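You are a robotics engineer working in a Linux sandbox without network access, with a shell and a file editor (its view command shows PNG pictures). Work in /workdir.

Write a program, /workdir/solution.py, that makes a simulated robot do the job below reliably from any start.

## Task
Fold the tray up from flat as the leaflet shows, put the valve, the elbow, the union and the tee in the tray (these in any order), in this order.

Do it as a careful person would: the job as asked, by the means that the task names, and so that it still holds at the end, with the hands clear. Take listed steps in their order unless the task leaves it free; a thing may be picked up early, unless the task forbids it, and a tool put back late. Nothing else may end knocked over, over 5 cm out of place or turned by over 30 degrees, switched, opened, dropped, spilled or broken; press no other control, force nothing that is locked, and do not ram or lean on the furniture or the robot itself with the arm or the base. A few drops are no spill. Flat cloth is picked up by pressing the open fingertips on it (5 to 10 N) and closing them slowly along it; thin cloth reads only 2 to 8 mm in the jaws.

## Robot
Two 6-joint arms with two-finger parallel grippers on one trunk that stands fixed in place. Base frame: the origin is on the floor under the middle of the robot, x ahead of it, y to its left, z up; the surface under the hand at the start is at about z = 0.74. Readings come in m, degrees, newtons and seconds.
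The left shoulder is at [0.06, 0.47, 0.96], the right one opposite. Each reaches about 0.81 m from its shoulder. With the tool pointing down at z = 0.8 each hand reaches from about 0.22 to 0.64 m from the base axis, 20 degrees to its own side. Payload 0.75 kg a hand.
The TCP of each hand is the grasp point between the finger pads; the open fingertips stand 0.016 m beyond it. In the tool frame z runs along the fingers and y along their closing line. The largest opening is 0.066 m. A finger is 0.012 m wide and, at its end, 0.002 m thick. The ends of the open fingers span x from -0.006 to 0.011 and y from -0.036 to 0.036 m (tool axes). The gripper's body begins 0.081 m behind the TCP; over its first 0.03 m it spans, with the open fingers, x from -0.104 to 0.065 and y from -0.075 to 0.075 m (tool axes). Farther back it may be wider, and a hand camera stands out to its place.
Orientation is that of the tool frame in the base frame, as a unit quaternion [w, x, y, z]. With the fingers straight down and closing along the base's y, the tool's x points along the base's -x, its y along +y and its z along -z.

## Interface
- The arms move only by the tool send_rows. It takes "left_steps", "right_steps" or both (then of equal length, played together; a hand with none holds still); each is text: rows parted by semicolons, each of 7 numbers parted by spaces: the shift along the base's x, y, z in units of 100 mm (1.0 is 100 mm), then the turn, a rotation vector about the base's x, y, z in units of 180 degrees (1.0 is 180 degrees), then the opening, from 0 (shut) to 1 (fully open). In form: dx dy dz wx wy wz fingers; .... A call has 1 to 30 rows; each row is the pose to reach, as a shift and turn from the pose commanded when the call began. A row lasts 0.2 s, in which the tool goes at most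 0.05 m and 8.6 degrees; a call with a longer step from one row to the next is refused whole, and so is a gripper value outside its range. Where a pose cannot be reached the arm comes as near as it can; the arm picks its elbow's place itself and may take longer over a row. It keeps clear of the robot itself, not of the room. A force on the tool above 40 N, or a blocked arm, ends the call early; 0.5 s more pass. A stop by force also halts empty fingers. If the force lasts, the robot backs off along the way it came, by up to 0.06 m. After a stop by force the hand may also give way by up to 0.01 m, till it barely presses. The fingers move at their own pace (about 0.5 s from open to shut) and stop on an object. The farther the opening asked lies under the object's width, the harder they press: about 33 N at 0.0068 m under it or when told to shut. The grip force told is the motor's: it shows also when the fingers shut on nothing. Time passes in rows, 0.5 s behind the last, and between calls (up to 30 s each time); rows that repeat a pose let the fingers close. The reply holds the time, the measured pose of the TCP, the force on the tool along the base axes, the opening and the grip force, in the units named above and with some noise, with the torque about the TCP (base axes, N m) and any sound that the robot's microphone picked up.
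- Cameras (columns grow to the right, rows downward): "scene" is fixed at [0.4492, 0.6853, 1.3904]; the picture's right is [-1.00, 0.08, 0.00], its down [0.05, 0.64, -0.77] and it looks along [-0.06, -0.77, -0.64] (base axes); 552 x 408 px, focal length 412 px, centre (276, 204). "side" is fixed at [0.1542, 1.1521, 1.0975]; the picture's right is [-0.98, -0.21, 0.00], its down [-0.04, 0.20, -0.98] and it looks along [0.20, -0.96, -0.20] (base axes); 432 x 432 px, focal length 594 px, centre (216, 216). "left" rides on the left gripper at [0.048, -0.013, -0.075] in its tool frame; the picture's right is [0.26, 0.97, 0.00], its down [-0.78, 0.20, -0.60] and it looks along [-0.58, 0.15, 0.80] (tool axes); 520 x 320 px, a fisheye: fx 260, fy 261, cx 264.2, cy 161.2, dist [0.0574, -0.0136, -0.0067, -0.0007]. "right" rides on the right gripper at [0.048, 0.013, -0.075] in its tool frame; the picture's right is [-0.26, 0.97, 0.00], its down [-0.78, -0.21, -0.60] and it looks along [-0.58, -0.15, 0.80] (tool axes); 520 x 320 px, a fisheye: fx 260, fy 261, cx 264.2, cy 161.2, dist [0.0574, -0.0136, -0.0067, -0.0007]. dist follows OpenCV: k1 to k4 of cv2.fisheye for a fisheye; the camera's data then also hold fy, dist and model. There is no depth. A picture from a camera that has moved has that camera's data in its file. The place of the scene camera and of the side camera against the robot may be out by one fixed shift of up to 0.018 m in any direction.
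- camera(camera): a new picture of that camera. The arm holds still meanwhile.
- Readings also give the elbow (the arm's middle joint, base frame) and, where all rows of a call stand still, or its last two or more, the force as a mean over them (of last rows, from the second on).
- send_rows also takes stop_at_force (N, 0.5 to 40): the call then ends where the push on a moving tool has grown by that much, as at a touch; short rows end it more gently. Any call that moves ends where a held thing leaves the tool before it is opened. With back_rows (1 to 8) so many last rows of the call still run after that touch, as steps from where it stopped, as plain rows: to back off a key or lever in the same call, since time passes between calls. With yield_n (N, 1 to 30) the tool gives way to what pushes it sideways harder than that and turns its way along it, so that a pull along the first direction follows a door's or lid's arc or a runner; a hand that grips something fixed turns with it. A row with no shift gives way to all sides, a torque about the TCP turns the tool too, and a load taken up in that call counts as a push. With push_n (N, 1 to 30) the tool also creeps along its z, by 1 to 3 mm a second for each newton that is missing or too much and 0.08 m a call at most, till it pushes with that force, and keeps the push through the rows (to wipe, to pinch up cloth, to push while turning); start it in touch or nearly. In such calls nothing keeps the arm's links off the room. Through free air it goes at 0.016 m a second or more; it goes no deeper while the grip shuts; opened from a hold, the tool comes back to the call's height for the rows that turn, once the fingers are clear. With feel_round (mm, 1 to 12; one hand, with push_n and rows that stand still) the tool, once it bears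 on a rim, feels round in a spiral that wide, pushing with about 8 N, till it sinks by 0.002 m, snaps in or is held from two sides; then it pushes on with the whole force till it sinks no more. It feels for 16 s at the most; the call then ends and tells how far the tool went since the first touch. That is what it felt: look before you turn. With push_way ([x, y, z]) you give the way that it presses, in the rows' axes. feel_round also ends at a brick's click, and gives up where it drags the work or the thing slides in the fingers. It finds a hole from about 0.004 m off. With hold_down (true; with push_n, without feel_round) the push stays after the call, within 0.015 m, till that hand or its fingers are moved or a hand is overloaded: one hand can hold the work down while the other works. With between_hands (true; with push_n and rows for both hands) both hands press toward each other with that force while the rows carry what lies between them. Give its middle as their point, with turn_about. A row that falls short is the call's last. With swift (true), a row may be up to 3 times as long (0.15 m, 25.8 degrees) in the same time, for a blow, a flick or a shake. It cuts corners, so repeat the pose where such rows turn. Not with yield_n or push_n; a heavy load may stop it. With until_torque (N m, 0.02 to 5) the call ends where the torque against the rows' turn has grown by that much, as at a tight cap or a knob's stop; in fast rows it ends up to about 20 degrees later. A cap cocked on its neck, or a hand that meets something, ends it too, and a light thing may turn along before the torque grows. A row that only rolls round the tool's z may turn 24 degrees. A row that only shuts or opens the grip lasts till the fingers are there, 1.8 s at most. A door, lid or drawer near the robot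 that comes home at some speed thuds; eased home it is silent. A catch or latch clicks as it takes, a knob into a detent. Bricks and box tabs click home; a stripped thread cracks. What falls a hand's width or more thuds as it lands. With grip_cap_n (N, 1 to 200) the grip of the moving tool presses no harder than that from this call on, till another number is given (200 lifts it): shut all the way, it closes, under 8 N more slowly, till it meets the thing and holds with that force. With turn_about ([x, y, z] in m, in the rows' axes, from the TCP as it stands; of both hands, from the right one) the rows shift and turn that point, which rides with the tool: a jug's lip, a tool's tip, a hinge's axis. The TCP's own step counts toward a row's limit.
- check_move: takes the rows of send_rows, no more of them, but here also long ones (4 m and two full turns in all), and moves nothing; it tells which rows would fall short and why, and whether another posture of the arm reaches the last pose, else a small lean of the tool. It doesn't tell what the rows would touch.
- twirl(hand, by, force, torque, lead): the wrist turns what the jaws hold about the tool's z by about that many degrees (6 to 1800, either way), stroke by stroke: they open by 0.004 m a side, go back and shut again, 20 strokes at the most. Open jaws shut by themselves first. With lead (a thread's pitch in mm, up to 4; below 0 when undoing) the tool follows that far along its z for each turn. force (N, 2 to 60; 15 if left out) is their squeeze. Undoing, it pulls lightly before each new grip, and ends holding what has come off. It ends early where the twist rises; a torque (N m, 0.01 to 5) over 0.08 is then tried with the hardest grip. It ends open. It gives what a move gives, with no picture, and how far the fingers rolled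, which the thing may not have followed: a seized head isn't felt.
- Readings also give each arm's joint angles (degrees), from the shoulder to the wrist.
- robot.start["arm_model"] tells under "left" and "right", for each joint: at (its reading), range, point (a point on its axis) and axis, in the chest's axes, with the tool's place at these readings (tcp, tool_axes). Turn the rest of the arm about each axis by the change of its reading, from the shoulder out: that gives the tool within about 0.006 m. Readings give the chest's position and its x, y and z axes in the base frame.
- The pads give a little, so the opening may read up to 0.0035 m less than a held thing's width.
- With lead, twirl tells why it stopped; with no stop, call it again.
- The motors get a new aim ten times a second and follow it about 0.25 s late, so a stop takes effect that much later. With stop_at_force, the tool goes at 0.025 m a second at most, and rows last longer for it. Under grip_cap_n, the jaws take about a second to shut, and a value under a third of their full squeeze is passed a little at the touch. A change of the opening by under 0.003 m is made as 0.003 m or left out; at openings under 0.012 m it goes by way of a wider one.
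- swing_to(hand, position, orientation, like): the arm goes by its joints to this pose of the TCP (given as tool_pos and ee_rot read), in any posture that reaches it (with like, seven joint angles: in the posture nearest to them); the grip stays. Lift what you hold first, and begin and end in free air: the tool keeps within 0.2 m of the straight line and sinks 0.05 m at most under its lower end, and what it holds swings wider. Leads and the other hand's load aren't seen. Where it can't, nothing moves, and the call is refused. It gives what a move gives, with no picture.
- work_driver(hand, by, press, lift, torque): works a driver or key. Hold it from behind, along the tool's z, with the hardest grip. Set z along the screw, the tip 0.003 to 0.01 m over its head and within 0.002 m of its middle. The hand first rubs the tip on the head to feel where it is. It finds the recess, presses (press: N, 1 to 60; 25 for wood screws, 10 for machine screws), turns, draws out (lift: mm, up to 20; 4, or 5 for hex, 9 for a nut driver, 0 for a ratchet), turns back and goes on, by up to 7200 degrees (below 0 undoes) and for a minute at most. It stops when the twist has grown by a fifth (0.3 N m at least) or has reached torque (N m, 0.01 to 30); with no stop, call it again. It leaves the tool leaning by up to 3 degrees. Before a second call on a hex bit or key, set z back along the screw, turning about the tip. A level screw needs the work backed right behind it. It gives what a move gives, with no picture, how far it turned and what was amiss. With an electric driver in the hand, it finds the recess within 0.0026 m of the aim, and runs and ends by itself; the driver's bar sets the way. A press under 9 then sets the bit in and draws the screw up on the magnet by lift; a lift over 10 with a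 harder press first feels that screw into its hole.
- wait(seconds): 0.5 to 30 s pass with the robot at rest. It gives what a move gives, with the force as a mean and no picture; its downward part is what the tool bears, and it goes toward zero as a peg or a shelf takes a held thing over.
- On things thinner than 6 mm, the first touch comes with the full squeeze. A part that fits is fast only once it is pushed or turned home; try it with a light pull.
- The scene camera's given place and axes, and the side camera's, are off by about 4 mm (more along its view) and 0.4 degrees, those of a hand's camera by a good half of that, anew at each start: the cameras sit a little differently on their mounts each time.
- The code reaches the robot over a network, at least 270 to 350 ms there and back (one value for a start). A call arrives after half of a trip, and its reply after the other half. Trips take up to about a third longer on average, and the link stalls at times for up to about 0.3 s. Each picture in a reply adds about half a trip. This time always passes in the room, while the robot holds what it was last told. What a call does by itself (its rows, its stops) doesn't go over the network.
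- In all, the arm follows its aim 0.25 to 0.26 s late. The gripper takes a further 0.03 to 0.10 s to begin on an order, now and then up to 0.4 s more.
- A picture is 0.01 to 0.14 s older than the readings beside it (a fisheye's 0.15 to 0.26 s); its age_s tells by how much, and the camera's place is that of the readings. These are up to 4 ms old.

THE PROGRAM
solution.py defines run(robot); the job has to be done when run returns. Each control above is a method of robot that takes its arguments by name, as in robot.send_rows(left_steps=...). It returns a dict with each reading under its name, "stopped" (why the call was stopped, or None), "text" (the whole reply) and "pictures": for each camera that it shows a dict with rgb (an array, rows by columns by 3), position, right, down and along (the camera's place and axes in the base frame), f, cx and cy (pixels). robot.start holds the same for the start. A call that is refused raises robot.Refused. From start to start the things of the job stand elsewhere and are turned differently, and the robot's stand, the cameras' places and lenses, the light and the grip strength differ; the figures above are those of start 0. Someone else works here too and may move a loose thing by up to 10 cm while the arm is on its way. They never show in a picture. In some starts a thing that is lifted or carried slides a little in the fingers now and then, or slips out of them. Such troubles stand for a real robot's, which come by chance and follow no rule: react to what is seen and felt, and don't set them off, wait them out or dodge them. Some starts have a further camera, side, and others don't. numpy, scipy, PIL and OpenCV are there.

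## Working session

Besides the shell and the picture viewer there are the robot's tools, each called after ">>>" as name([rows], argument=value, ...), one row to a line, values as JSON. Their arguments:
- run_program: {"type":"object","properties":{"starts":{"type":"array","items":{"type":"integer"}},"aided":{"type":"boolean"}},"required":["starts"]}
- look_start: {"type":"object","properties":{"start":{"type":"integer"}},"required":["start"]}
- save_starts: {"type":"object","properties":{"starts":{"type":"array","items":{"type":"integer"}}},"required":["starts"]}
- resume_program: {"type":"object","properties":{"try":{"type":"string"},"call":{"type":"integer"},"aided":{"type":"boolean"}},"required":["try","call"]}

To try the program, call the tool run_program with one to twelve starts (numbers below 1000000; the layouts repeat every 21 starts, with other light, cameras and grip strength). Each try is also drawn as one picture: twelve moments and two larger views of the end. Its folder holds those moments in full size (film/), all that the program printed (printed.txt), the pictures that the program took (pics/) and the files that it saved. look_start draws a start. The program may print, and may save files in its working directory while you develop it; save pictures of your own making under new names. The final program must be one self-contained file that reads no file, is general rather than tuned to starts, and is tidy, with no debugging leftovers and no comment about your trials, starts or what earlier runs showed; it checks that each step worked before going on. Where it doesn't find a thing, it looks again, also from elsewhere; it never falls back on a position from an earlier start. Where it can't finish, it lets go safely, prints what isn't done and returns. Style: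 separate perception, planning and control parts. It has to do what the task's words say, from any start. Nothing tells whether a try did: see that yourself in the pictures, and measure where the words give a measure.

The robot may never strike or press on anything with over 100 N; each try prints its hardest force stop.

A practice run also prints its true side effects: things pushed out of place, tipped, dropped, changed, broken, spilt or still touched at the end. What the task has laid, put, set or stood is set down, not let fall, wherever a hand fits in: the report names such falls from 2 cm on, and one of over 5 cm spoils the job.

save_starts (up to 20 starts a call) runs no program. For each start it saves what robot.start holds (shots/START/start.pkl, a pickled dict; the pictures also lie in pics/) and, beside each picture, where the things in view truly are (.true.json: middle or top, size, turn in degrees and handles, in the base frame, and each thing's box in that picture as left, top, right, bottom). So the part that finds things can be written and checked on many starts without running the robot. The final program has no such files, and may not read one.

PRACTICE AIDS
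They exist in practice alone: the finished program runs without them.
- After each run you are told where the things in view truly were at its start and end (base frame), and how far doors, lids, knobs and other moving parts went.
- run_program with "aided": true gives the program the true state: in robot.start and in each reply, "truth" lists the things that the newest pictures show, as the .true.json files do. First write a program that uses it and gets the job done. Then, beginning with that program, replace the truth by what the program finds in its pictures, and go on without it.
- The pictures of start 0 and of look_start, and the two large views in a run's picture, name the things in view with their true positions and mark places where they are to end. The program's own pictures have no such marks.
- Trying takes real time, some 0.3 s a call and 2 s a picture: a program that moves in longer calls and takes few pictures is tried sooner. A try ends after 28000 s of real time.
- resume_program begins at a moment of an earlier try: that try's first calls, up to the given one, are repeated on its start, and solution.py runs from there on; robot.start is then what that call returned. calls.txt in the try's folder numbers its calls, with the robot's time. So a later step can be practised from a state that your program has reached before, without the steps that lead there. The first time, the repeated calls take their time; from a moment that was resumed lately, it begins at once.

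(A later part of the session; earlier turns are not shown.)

```bash
cd /workdir; ls; wc -l src/*.py; cat src/0_base.py
```

```text
__pycache__
build.sh
clear.py
common.py
dev.sh
earst.py
ed.py
exp.py
fdata.py
fshow.py
ft.py
fv.py
harness.py
ikstudy.py
jerr.py
jfit.py
jfit2.py
jfit3.py
last.sh
lib.py
main.py
mont.py
ov.py
pics
reach.py
runs
shots
show.py
solution.py
src
src_v1
srch.py
start0
sum.py
sum.sh
t1.py
v
vis.py
  238 src/0_base.py
  270 src/1_see.py
  148 src/2_find.py
  401 src/3_plan.py
  228 src/4_control.py
  315 src/5_job.py
 1600 total
"""Fold the van stock tray up from flat, then put the four pipe fittings into it.

Lengths are in metres and forces in newtons. Joint angles are in radians, all other angles in
degrees. The tray's own axes are u (along it, toward the left arm), v (away from the robot) and z.
"""
import re
from collections import namedtuple
from functools import partial
from itertools import product

import cv2
import numpy as np
from scipy.ndimage import map_coordinates
from scipy.spatial.transform import Rotation

X, Y, Z = np.eye(3)
TABLE = 0.74
SIDE = {"left": 1, "right": -1}
HAND = {1: "left", -1: "right"}


class Trouble(Exception):
    """A step could not be carried out."""


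# ======================================================================================
# Geometry
# ======================================================================================

def cos(degrees):
    return np.cos(np.radians(degrees))


def sin(degrees):
    return np.sin(np.radians(degrees))


def norm(vector):
    return np.linalg.norm(vector, axis=-1)


def unit(vector):
    return vector / (norm(vector)[..., None] + 1e-12)


def turn(vector):
    """The rotation matrix of a rotation vector."""
    x, y, z = vector
    angle = np.sqrt(x * x + y * y + z * z) + 1e-12
    skew = np.array([[0, -z, y], [z, 0, -x], [-y, x, 0]]) / angle
    return np.eye(3) + np.sin(angle) * skew + (1 - np.cos(angle)) * skew @ skew


def turn_vector(matrix):
    return Rotation.from_matrix(matrix).as_rotvec()


def nearest_rotation(matrix):
    left, _, right = np.linalg.svd(matrix)
    return left @ right


def heading(degrees):
    return cos(degrees) * X + sin(degrees) * Y


class Chain:
    """The kinematics of one arm."""

    JOINTS = [0, 1, 3, 4, 5, 6]

    def __init__(self, model, chest):
        self.zero = np.radians(model["at"])[self.JOINTS]
        self.limits = np.radians(model["range"])[self.JOINTS]
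        self.points = np.array(model["point"])[self.JOINTS] + chest
        self.axes = unit(np.array(model["axis"])[self.JOINTS])
        self.tcp = np.array(model["tcp"]) + chest
        self.tool = nearest_rotation(np.array(model["tool_axes"]).T)

    def forward(self, q):
        """The tool's place and orientation, the Jacobian there and the joints' places."""
        rot, shift, points, axes = np.eye(3), np.zeros(3), [], []
        for point, axis, angle in zip(self.points, self.axes, q - self.zero):
            points.append(rot @ point + shift)
            axes.append(rot @ axis)
            rot = rot @ turn(axis * angle)
            shift = points[-1] - rot @ point
        place, points, axes = rot @ self.tcp + shift, np.array(points), np.array(axes)
        return place, rot @ self.tool, np.vstack([np.cross(axes, place - points).T, axes.T]), points

    def inverse(self, place, rot, q, margin=0.0):
        """The joint angles nearest to q for a tool pose, and how far they miss it."""
        weight = np.array([1, 1, 1, 0.2, 0.2, 0.2])
        for _ in range(80):
            now, now_rot, jacobian, _ = self.forward(q)
            error = weight * np.r_[place - now, turn_vector(rot @ now_rot.T)]
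            if norm(error) < 5e-5:
                break
            jacobian = jacobian * weight[:, None]
            step = jacobian.T @ np.linalg.solve(jacobian @ jacobian.T + 1e-4 * np.eye(6), error)
            q = q + step * min(1.0, 0.3 / np.abs(step).max())
            q = np.clip(q, self.limits[:, 0] + margin, self.limits[:, 1] - margin)
        return q, norm(error)


# ======================================================================================
# The tray as a set of hinged panels
# ======================================================================================

CARD = 0.003
WALL_HINGE, WALL = 0.0715, 0.0585
WALL_STARTED = 9
EAR_HINGE = 0.105
END_HINGE, OUTER, TOP, INNER = 0.1083, 0.0581, 0.0066, 0.0567

PANEL_CORNERS_MM = {
    "floor": [(-108.3, -71.5), (108.3, -71.5), (108.3, 71.5), (-108.3, 71.5)],
    "wall": [(0, -105), (58.5, -105), (58.5, 105), (0, 105)],
    "ear": [(0, 3.5), (64, 4), (67, 6.5), (67, 40.5), (44, 53), (0, 57)],
    "outer": [(0, -71.5), (58.1, -71.5), (58.1, 71.5), (0, 71.5)],
    "top": [(0, -68.5), (6.6, -68.5), (6.6, 68.5), (0, 68.5)],
    "inner": [(0, -68.5), (56.7, -66.5), (56.7, -50), (59.7, -48), (59.7, -27), (56.7, -25),
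              (56.7, 25), (59.7, 27), (59.7, 48), (56.7, 50), (56.7, 66.5), (0, 68.5)],
}
HINGES = ([("wall", side) for side in (1, -1)]
          + [("ear", end, side) for end in (1, -1) for side in (1, -1)]
          + [(part, end) for end in (1, -1) for part in ("outer", "top", "inner")])

Rim = namedtuple("Rim", "points outward normal plain panel")


def panel_rim(corners_mm, spacing=0.008):
    """Points along a panel's rim, their outward ways, and whether they lie on a plain stretch."""
    corners = np.array(corners_mm) / 1000
    points, outward, plain = [], [], []
    for start, end in zip(corners, np.roll(corners, -1, axis=0)):
        length, along = norm(end - start), unit(end - start)
        count = max(1, round(length / spacing))
        for share in np.r_[0, (np.arange(count) + 0.5) / count]:
            points.append(start + share * (end - start))
            outward.append([along[1], -along[0]])
            plain.append(share > 0 and length > 0.01)
    return np.array(points), np.array(outward), np.array(plain)


PANEL_RIMS = {name: panel_rim(corners) for name, corners in PANEL_CORNERS_MM.items()}


class Tray:
    """The tray at one place, with given hinge angles."""

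    def __init__(self, x, y, yaw, angles=None):
        self.middle, self.yaw = np.array([x, y, TABLE]), yaw
        self.u, self.v = heading(yaw + 90), heading(yaw)
        self.angle = dict(zip(HINGES, np.zeros(len(HINGES)) if angles is None else angles))

    def point(self, u, v, z):
        return self.middle + u * self.u + v * self.v + z * Z

    def local(self, point):
        return (point - self.middle) @ np.array([self.u, self.v, Z]).T

    def end_panels(self, end):
        """Name, hinge point and direction of the three panels of one end flap."""
        panels, root, angle = [], self.point(end * END_HINGE, 0, CARD / 2), 0
        for name, length in (("outer", OUTER), ("top", TOP), ("inner", INNER)):
            angle += self.angle[name, end]
            along = end * self.u * cos(angle) + Z * sin(angle)
            panels.append((name, root, along))
            root = root + length * along
        return panels

    def flap_height(self, end):
        """How high the free edge of an end flap stands."""
        _, root, along = self.end_panels(end)[-1]
        return (root + INNER * along)[2] - TABLE

    def is_doubled(self, end):
        """Whether an end flap stands rolled over."""
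        return self.angle["outer", end] > 78 and self.angle["top", end] + self.angle["inner", end] > 140

    def holds(self, point):
        return bool((np.abs(self.local(point)[:2]) < (0.095, 0.065)).all())

    def panels(self):
        """Name, origin and the two axes of every panel."""
        panels = [("floor", self.point(0, 0, CARD / 2), self.u, self.v)]
        for side in (1, -1):
            root, angle = self.point(0, side * WALL_HINGE, CARD / 2), self.angle["wall", side]
            along = side * self.v * cos(angle) + Z * sin(angle)
            inward = Z * cos(angle) - side * self.v * sin(angle)
            panels.append(("wall", root, along, self.u))
            for end in (1, -1):
                ear = self.angle["ear", end, side]
                panels.append(("ear", root + end * EAR_HINGE * self.u,
                               end * self.u * cos(ear) + inward * sin(ear), along))
        for end in (1, -1):
            panels += [panel + (self.v,) for panel in self.end_panels(end)]
        return panels

    def rim(self):
        parts = []
        for index, (name, origin, first, second) in enumerate(self.panels()):
            points, outward, plain = PANEL_RIMS[name]
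            axes = np.array([first, second])
            parts.append((origin + points @ axes, outward @ axes,
                          np.tile(np.cross(first, second), (len(plain), 1)),
                          plain, np.full(len(plain), index)))
        return Rim(*map(np.concatenate, zip(*parts)))



# ======================================================================================
# The fittings as sets of cylinders
# ======================================================================================

# parts: the two ends and the radius of each cylinder, in mm. grips: the direction of the finger's
# breadth and the point gripped. slot: how far from the tray's middle line the fitting is put.
UNION_HEIGHT = 0.043
Kind = namedtuple("Kind", "metal parts grips grip_height width slot")
FITTINGS = {
    "valve": Kind("brass", [((-27, 0, 15), (27, 0, 15), 14), ((0, 0, 15), (0, 0, 42), 7),
                            ((-22, 0, 42), (22, 0, 42), 5)],
                  [(0, (0, 0))], 0.015, 0.031, 0.036),
    "union": Kind("steel", [((0, 0, 0), (0, 0, 43), 16), ((0, 0, 14), (0, 0, 29), 20)],
                  [(angle, (0, 0)) for angle in (0, 45, 90, 135)], 0.022, 0.038, 0.036),
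    "elbow": Kind("copper", [((-14, -10.5, 12), (22.5, -10.5, 12), 12), ((-10.5, -14, 12), (-10.5, 22.5, 12), 12)],
                  [(0, (-0.007, 0)), (90, (0, -0.007))], 0.013, 0.045, 0.036),
    "tee": Kind("copper", [((-33, -10.5, 12), (33, -10.5, 12), 12), ((0, -10.5, 12), (0, 22.5, 12), 12)],
                [(0, (0, 0))], 0.013, 0.045, 0.029),
}


class Fitting(namedtuple("Fitting", "kind place yaw score")):
    """A fitting as seen: the place is that of its foot, and the score tells how well it matched."""

    def point(self, x, y, z):
        return self.place + x * heading(self.yaw) + y * heading(self.yaw + 90) + z * Z
```

```bash
cd /workdir; cat src/1_see.py
```

```text
# ======================================================================================
# Perception: cameras
# ======================================================================================

class View:
    """One picture, with the camera's place as it was reported."""

    def __init__(self, name, picture, arm=None):
        self.name, self.rgb = name, picture["rgb"]
        self.reported = (np.array(picture["position"], float), nearest_rotation(
            np.column_stack([picture["right"], picture["down"], picture["along"]])))
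        self.place, self.rot = self.reported
        self.dist = list(picture["dist"]) if picture.get("model") == "fisheye" else None
        self.focal = np.array([picture["f"], picture.get("fy", picture["f"])])
        self.centre = np.array([picture["cx"], picture["cy"]]) - 0.5
        self.mount = arm.chain.forward(arm.read)[:3:2] if arm else None
        colour = self.rgb.astype(np.float32) + 4
        self.warmth = np.log(colour[..., 0] / colour[..., 2])
        self.redness = np.log(colour[..., 0] / colour[..., 1])
        self.light = colour.mean(axis=2)
        self.dark = 0.3 * np.percentile(self.light, 90)

    def spread(self, angle):
        """The fisheye's image radius for a ray at this angle to its axis."""
        return angle * np.polyval(np.r_[self.dist[::-1], 1], angle ** 2)

    def project(self, points):
        local = (points - self.place) @ self.rot
        if self.dist is None:
            return self.centre + self.focal * local[..., :2] / np.maximum(local[..., 2:], 1e-3)
        radius = norm(local[..., :2]) + 1e-12
        angle = np.minimum(np.arctan2(radius, local[..., 2]), 1.5)
        return self.centre + self.focal * local[..., :2] * (self.spread(angle) / radius)[..., None]

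    def sample(self, image, pixels, fill=np.nan, order=1):
        return map_coordinates(image, [pixels[..., 1], pixels[..., 0]], order=order, cval=fill)

    def learn_colours(self):
        """Sort the pixels by their colour against that of the bare table."""
        x, y = np.meshgrid(np.arange(0.3, 0.64, 0.01), np.arange(-0.5, 0.5, 0.01))
        pixels = self.project(np.stack([x, y, 0 * x + TABLE], axis=-1))
        bright = self.sample(self.light, pixels) > 1.5 * self.dark
        warmth, red = (image - (np.percentile(self.sample(image, pixels)[bright], 25) if bright.sum() > 50 else 0.03)
                       for image in (self.warmth, self.redness))
        self.cardness, self.lit = warmth / CARD_WARMTH, self.light > 0.6 * self.dark
        self.card = (self.cardness > 0.6) & (self.cardness < 1.9) & self.lit
        self.bare = (self.cardness < 0.45) & (self.light > self.dark)
        self.evidence = self.card.astype(np.float32) - self.bare
        red, yellow = (cv2.GaussianBlur(image, (0, 0), 0.7) for image in (red, warmth - red))
        filled = np.where(self.light > self.dark, self.light, 2.5 * self.dark)
        backdrop = cv2.medianBlur(np.uint8(filled - 4), 131 if self.dist else 71) + 4.0
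        metals = {"brass": yellow > np.maximum(0.42, 0.22 + 1.3 * red),
                  "copper": red > np.clip(0.12 + 0.55 * yellow, 0.22, 0.5),
                  "steel": (self.cardness < 0.7) & (np.abs(np.log(self.light / backdrop)) > 0.17) & (self.light > self.dark)}
        self.metal = {name: mask & (self.light > 0.4 * self.dark) for name, mask in metals.items()}


CARD_WARMTH = 0.45


# ======================================================================================
# Perception: the tray
# ======================================================================================

HIDDEN_EAR_PIXELS = 250
HINGE_GROUPS = HINGES[:6] + [("flap", 1), ("flap", -1)]
LIKELY_ANGLES = {
    "wall": [[angle] for angle in range(0, 111, 5)],
    "ear": [[85]] + [[angle] for angle in range(-45, 16, 10)],
    "flap": [[90, 84, 96]] + [[outer, bend, bend] for outer in range(0, 71, 10) for bend in (0, 4, 8, 12, 16, 24, 32, 40, 50)],
}


def silhouette_mask(view, rim):
    mask = np.zeros(view.light.shape, np.uint8)
    for face in (0.5, -0.5):
        pixels = np.round(view.project(rim.points + face * CARD * rim.normal) * 8).astype(np.int32)
        for panel in np.unique(rim.panel):
            cv2.fillPoly(mask, [pixels[rim.panel == panel]], 1, shift=3)
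    return mask


def silhouette(view, tray):
    """The rim points on the tray's outline: indices, card faces, pixels and outward normals."""
    rim = tray.rim()
    sight = view.place - rim.points
    face = np.sign((sight * rim.normal).sum(1)) * np.where((sight * rim.outward).sum(1) > 0, -0.5, 0.5)
    lift = CARD * face[:, None] * rim.normal
    pixels = view.project(rim.points + lift)
    along = view.project(rim.points + lift + 0.001 * np.cross(rim.normal, rim.outward)) - pixels
    normals = unit(along[:, ::-1] * [1, -1])
    inner = view.project(rim.points - lift - CARD * rim.outward)
    normals *= np.sign(((pixels - inner) * normals).sum(1))[:, None]
    mask = silhouette_mask(view, rim).astype(np.float32)
    free = rim.plain.copy()
    for distance in (2.5, 5):
        free &= view.sample(mask, pixels + distance * normals, fill=1) < 0.3
    return np.flatnonzero(free), face[free], pixels[free], normals[free]


def find_edges(view, pixels, normals, reach):
    """Along each normal, the nearest step from card to bare table, and whether there is one."""
    steps = np.arange(-reach - 5, reach + 5.1, 0.5)
    lines = pixels[:, None] + steps[:, None] * normals[:, None]

    def mean_over(values, first, last):
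        return sum(np.roll(values, -k, axis=1) for k in range(first, last)) / (last - first)

    card = mean_over(view.sample(view.card.astype(np.float32), lines, 0), -10, -4)
    bare = mean_over(view.sample(view.bare.astype(np.float32), lines, 0), 4, 10)
    level = view.sample(np.clip(view.cardness, 0, 1), lines, 0)
    drop = mean_over(level, -4, 0) - mean_over(level, 1, 5)
    score = np.where(np.minimum(card, bare) > 0.75, drop, 0) - 0.006 * np.abs(steps)
    score[:, :10] = score[:, -10:] = -1
    rows, best = np.arange(len(pixels)), score.argmax(axis=1)
    before, peak, after = (drop[rows, best + k] for k in (-1, 0, 1))
    shift = np.clip(0.25 * (after - before) / np.maximum(2 * peak - before - after, 0.02), -0.5, 0.5)
    return steps[best] + shift, score[rows, best] > 0.15


def outline_scores(view, tray, places, gap):
    """How well the tray's outline fits the picture at each of many places (x, y, yaw)."""
    rim = tray.rim()
    if any(abs(angle) > 20 for angle in tray.angle.values()):
        chosen = silhouette(view, tray)[0][::2]
    else:
        chosen = np.flatnonzero(rim.plain & (np.abs(tray.local(rim.points + 0.004 * rim.outward)[:, :2])
                                             > [0.232, 0.115]).any(axis=1))[::2]
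    points = rim.points[chosen]
    out = unit(np.cross(view.place - points, np.cross(rim.normal, rim.outward)[chosen]))
    out *= np.sign((out * rim.outward[chosen]).sum(1))[:, None]
    level = np.abs(rim.normal[chosen, 2:]) > 0.94
    out = np.where(level, rim.outward[chosen], out)
    u, v = heading(places[:, 2:] + 90), heading(places[:, 2:])
    middles = np.column_stack([places[:, :2], np.full(len(places), TABLE)])
    found = []
    for way in (-1, 1):
        local = tray.local(points + way * gap * out)
        world = middles[:, None] + local[:, :1] * u[:, None] + local[:, 1:2] * v[:, None] + local[:, 2:] * Z
        found.append(-way * view.sample(view.evidence, view.project(world), 0, order=0))
    return np.minimum(*found).sum(axis=1)


class Tracker:
    """Kalman filter for the tray's place and hinges, and for the errors of arms and cameras."""

    PLACE, ANGLES = slice(0, 3), slice(3, 15)
    CAMERA = {"left": slice(15, 27), "right": slice(27, 39), "scene": slice(39, 45)}
    ARM_SIGMA = np.r_[np.radians([0.5, 0.5, 0.5, 1.5, 1.5, 3]), [0.002] * 3, [0.005] * 3]
    SCENE_SIGMA = np.r_[[0.012] * 3, [0.01] * 3]
    WOBBLE = np.r_[[0.001] * 3, [0.005] * 3]
    PIXEL_SIGMA = 2.0

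    def __init__(self):
        self.state = np.zeros(45)
        self.state[self.PLACE] = 0.42, 0, 0
        self.cov = np.diag(np.r_[0.1, 0.1, 30, [0.3] * 12, self.ARM_SIGMA, self.ARM_SIGMA,
                                 self.SCENE_SIGMA] ** 2)

    def tray(self, state=None):
        state = self.state if state is None else state
        return Tray(*state[self.PLACE], state[self.ANGLES])

    def joint_offsets(self, hand):
        return self.state[self.CAMERA[hand]][:6]

    def reset(self, index, value, sigma):
        self.cov[index, :] = self.cov[:, index] = 0
        self.state[index], self.cov[index, index] = value, sigma ** 2

    def expect_place(self, place, shift=0.012, yaw=4.0):
        for index, sigma in enumerate((shift, shift, yaw)):
            self.reset(index, place[index], sigma)

    def expect_angle(self, hinge, angle, sigma):
        self.reset(self.ANGLES.start + HINGES.index(hinge), angle, sigma)

    def loosen(self, shift=0.008, yaw=3.0, angle=1.0):
        """Allow for the tray having been handled since it was last seen."""
        self.cov[:9, :9] += np.diag(np.r_[shift, shift, yaw, [angle] * 6] ** 2)

    def aim(self, view, state=None):
        """Give the view the camera pose that the state holds to be true."""
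        state = self.state if state is None else state
        place, rot = view.reported
        errors = state[self.CAMERA[view.name]]
        place, rot = place + rot @ errors[-6:-3], rot @ turn(errors[-3:])
        if view.mount:
            tcp, jacobian = view.mount
            twist = jacobian @ errors[:6] + (state[45:] if len(state) > 45 else 0)
            place, rot = tcp + twist[:3] + turn(twist[3:]) @ (place - tcp), turn(twist[3:]) @ rot
        view.place, view.rot = place, rot

    def search(self, views):
        """Put the tray at the place on the table where its outline fits the views best."""
        yaws = np.arange(-90, 90, 5) if max(self.state[self.ANGLES]) < 5 else self.tray().yaw + np.arange(-45, 46, 5)
        places = np.stack(np.meshgrid(np.arange(0.27, 0.6, 0.015), np.arange(-0.27, 0.27, 0.015), yaws), -1).reshape(-1, 3)
        scores = sum(outline_scores(view, self.tray(), places, 0.016) for view in views)
        self.expect_place(places[scores.argmax()])

    def choose_angles(self, views, group):
        """Bend a group of hinges so that the silhouette covers the most card and the least table."""
        hinges = [(part, group[1]) for part in ("outer", "top", "inner")] if group[0] == "flap" else [group]
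        options, scores = LIKELY_ANGLES[group[0]], []
        for option in options:
            tray = self.tray()
            tray.angle.update(zip(hinges, option))
            scores.append(sum((view.evidence * silhouette_mask(view, tray.rim())).sum() for view in views))
        scores[0] += HIDDEN_EAR_PIXELS * (group[0] == "ear")
        for hinge, angle in zip(hinges, options[int(np.argmax(scores))]):
            self.expect_angle(hinge, angle, 6)

    def linearise(self, view, state, reach):
        """The outline's distances from the picture's edges, and their slopes over the state."""
        self.aim(view, state[0])
        chosen, face, pixels, normals = silhouette(view, self.tray(state[0]))
        if not len(chosen):
            return np.zeros(0), np.zeros((0, len(state[0]))), 0
        distance, found = find_edges(view, pixels, normals, reach)
        open_view = sum(np.abs(view.sample(view.evidence, pixels + way * normals, 0)) for way in (-5, 5)) > 1.8
        chosen, face, normals = chosen[found], face[found, None], normals[found]

        def along_normals(trial, points):
            self.aim(view, trial)
            return (view.project(points) * normals).sum(1)

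        def outline(trial):
            rim = self.tray(trial).rim()
            return rim.points[chosen] + CARD * face * rim.normal[chosen]

        points = outline(state[0])
        base, slopes = along_normals(state[0], points), np.zeros((len(chosen), len(state[0])))
        for index in np.r_[:15, self.CAMERA[view.name], 45:51]:
            trial = state[0].copy()
            trial[index] += 1e-5
            slopes[:, index] = (along_normals(trial, outline(trial) if index < 15 else points) - base) / 1e-5
        return distance[found], slopes, open_view.sum()

    def update(self, views):
        """Fit the views, and keep the result if it explains the edges in them. Tells if it did."""
        size = len(self.state)
        prior = np.r_[self.state, np.zeros(6 * len(views))]
        information = np.diag(np.r_[np.zeros(size), np.tile(self.WOBBLE ** -2, len(views))])
        information[:size, :size] = np.linalg.inv(self.cov)
        state = prior.copy()
        for reach in (26, 18, 12, 7, 4, 3):
            distances, slopes, visible = [], [], 0
            for number, view in enumerate(views):
                own = np.r_[:size, size + 6 * number:size + 6 * number + 6]
                distance, slope, count = self.linearise(view, [state[own]], reach)
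                slopes.append(np.zeros((len(distance), len(state))))
                slopes[-1][:, own] = slope
                distances.append(distance)
                visible += count
            distances, slopes, step = np.concatenate(distances), np.vstack(slopes), np.zeros(len(state))
            for scale in (reach / 2, reach / 3, reach / 4):
                scale = max(scale, 1.0)
                weight = 1 / (1 + ((distances - slopes @ step) / scale) ** 2) / max(scale, self.PIXEL_SIGMA) ** 2
                hessian = information + slopes.T @ (slopes * weight[:, None])
                step = np.linalg.solve(hessian, slopes.T @ (weight * distances) - information @ (state - prior))
            state = state + step
        self.matched, self.visible = (np.abs(distances - slopes @ step) < 2).sum(), visible
        good = self.matched >= max(30, 0.7 * visible)
        if good:
            self.state, self.cov = state[:size], np.linalg.inv(hessian)[:size, :size]
        for number, view in enumerate(views):
            self.aim(view, np.r_[state[:size], state[size + 6 * number:][:6]] if good else None)
        return good
```

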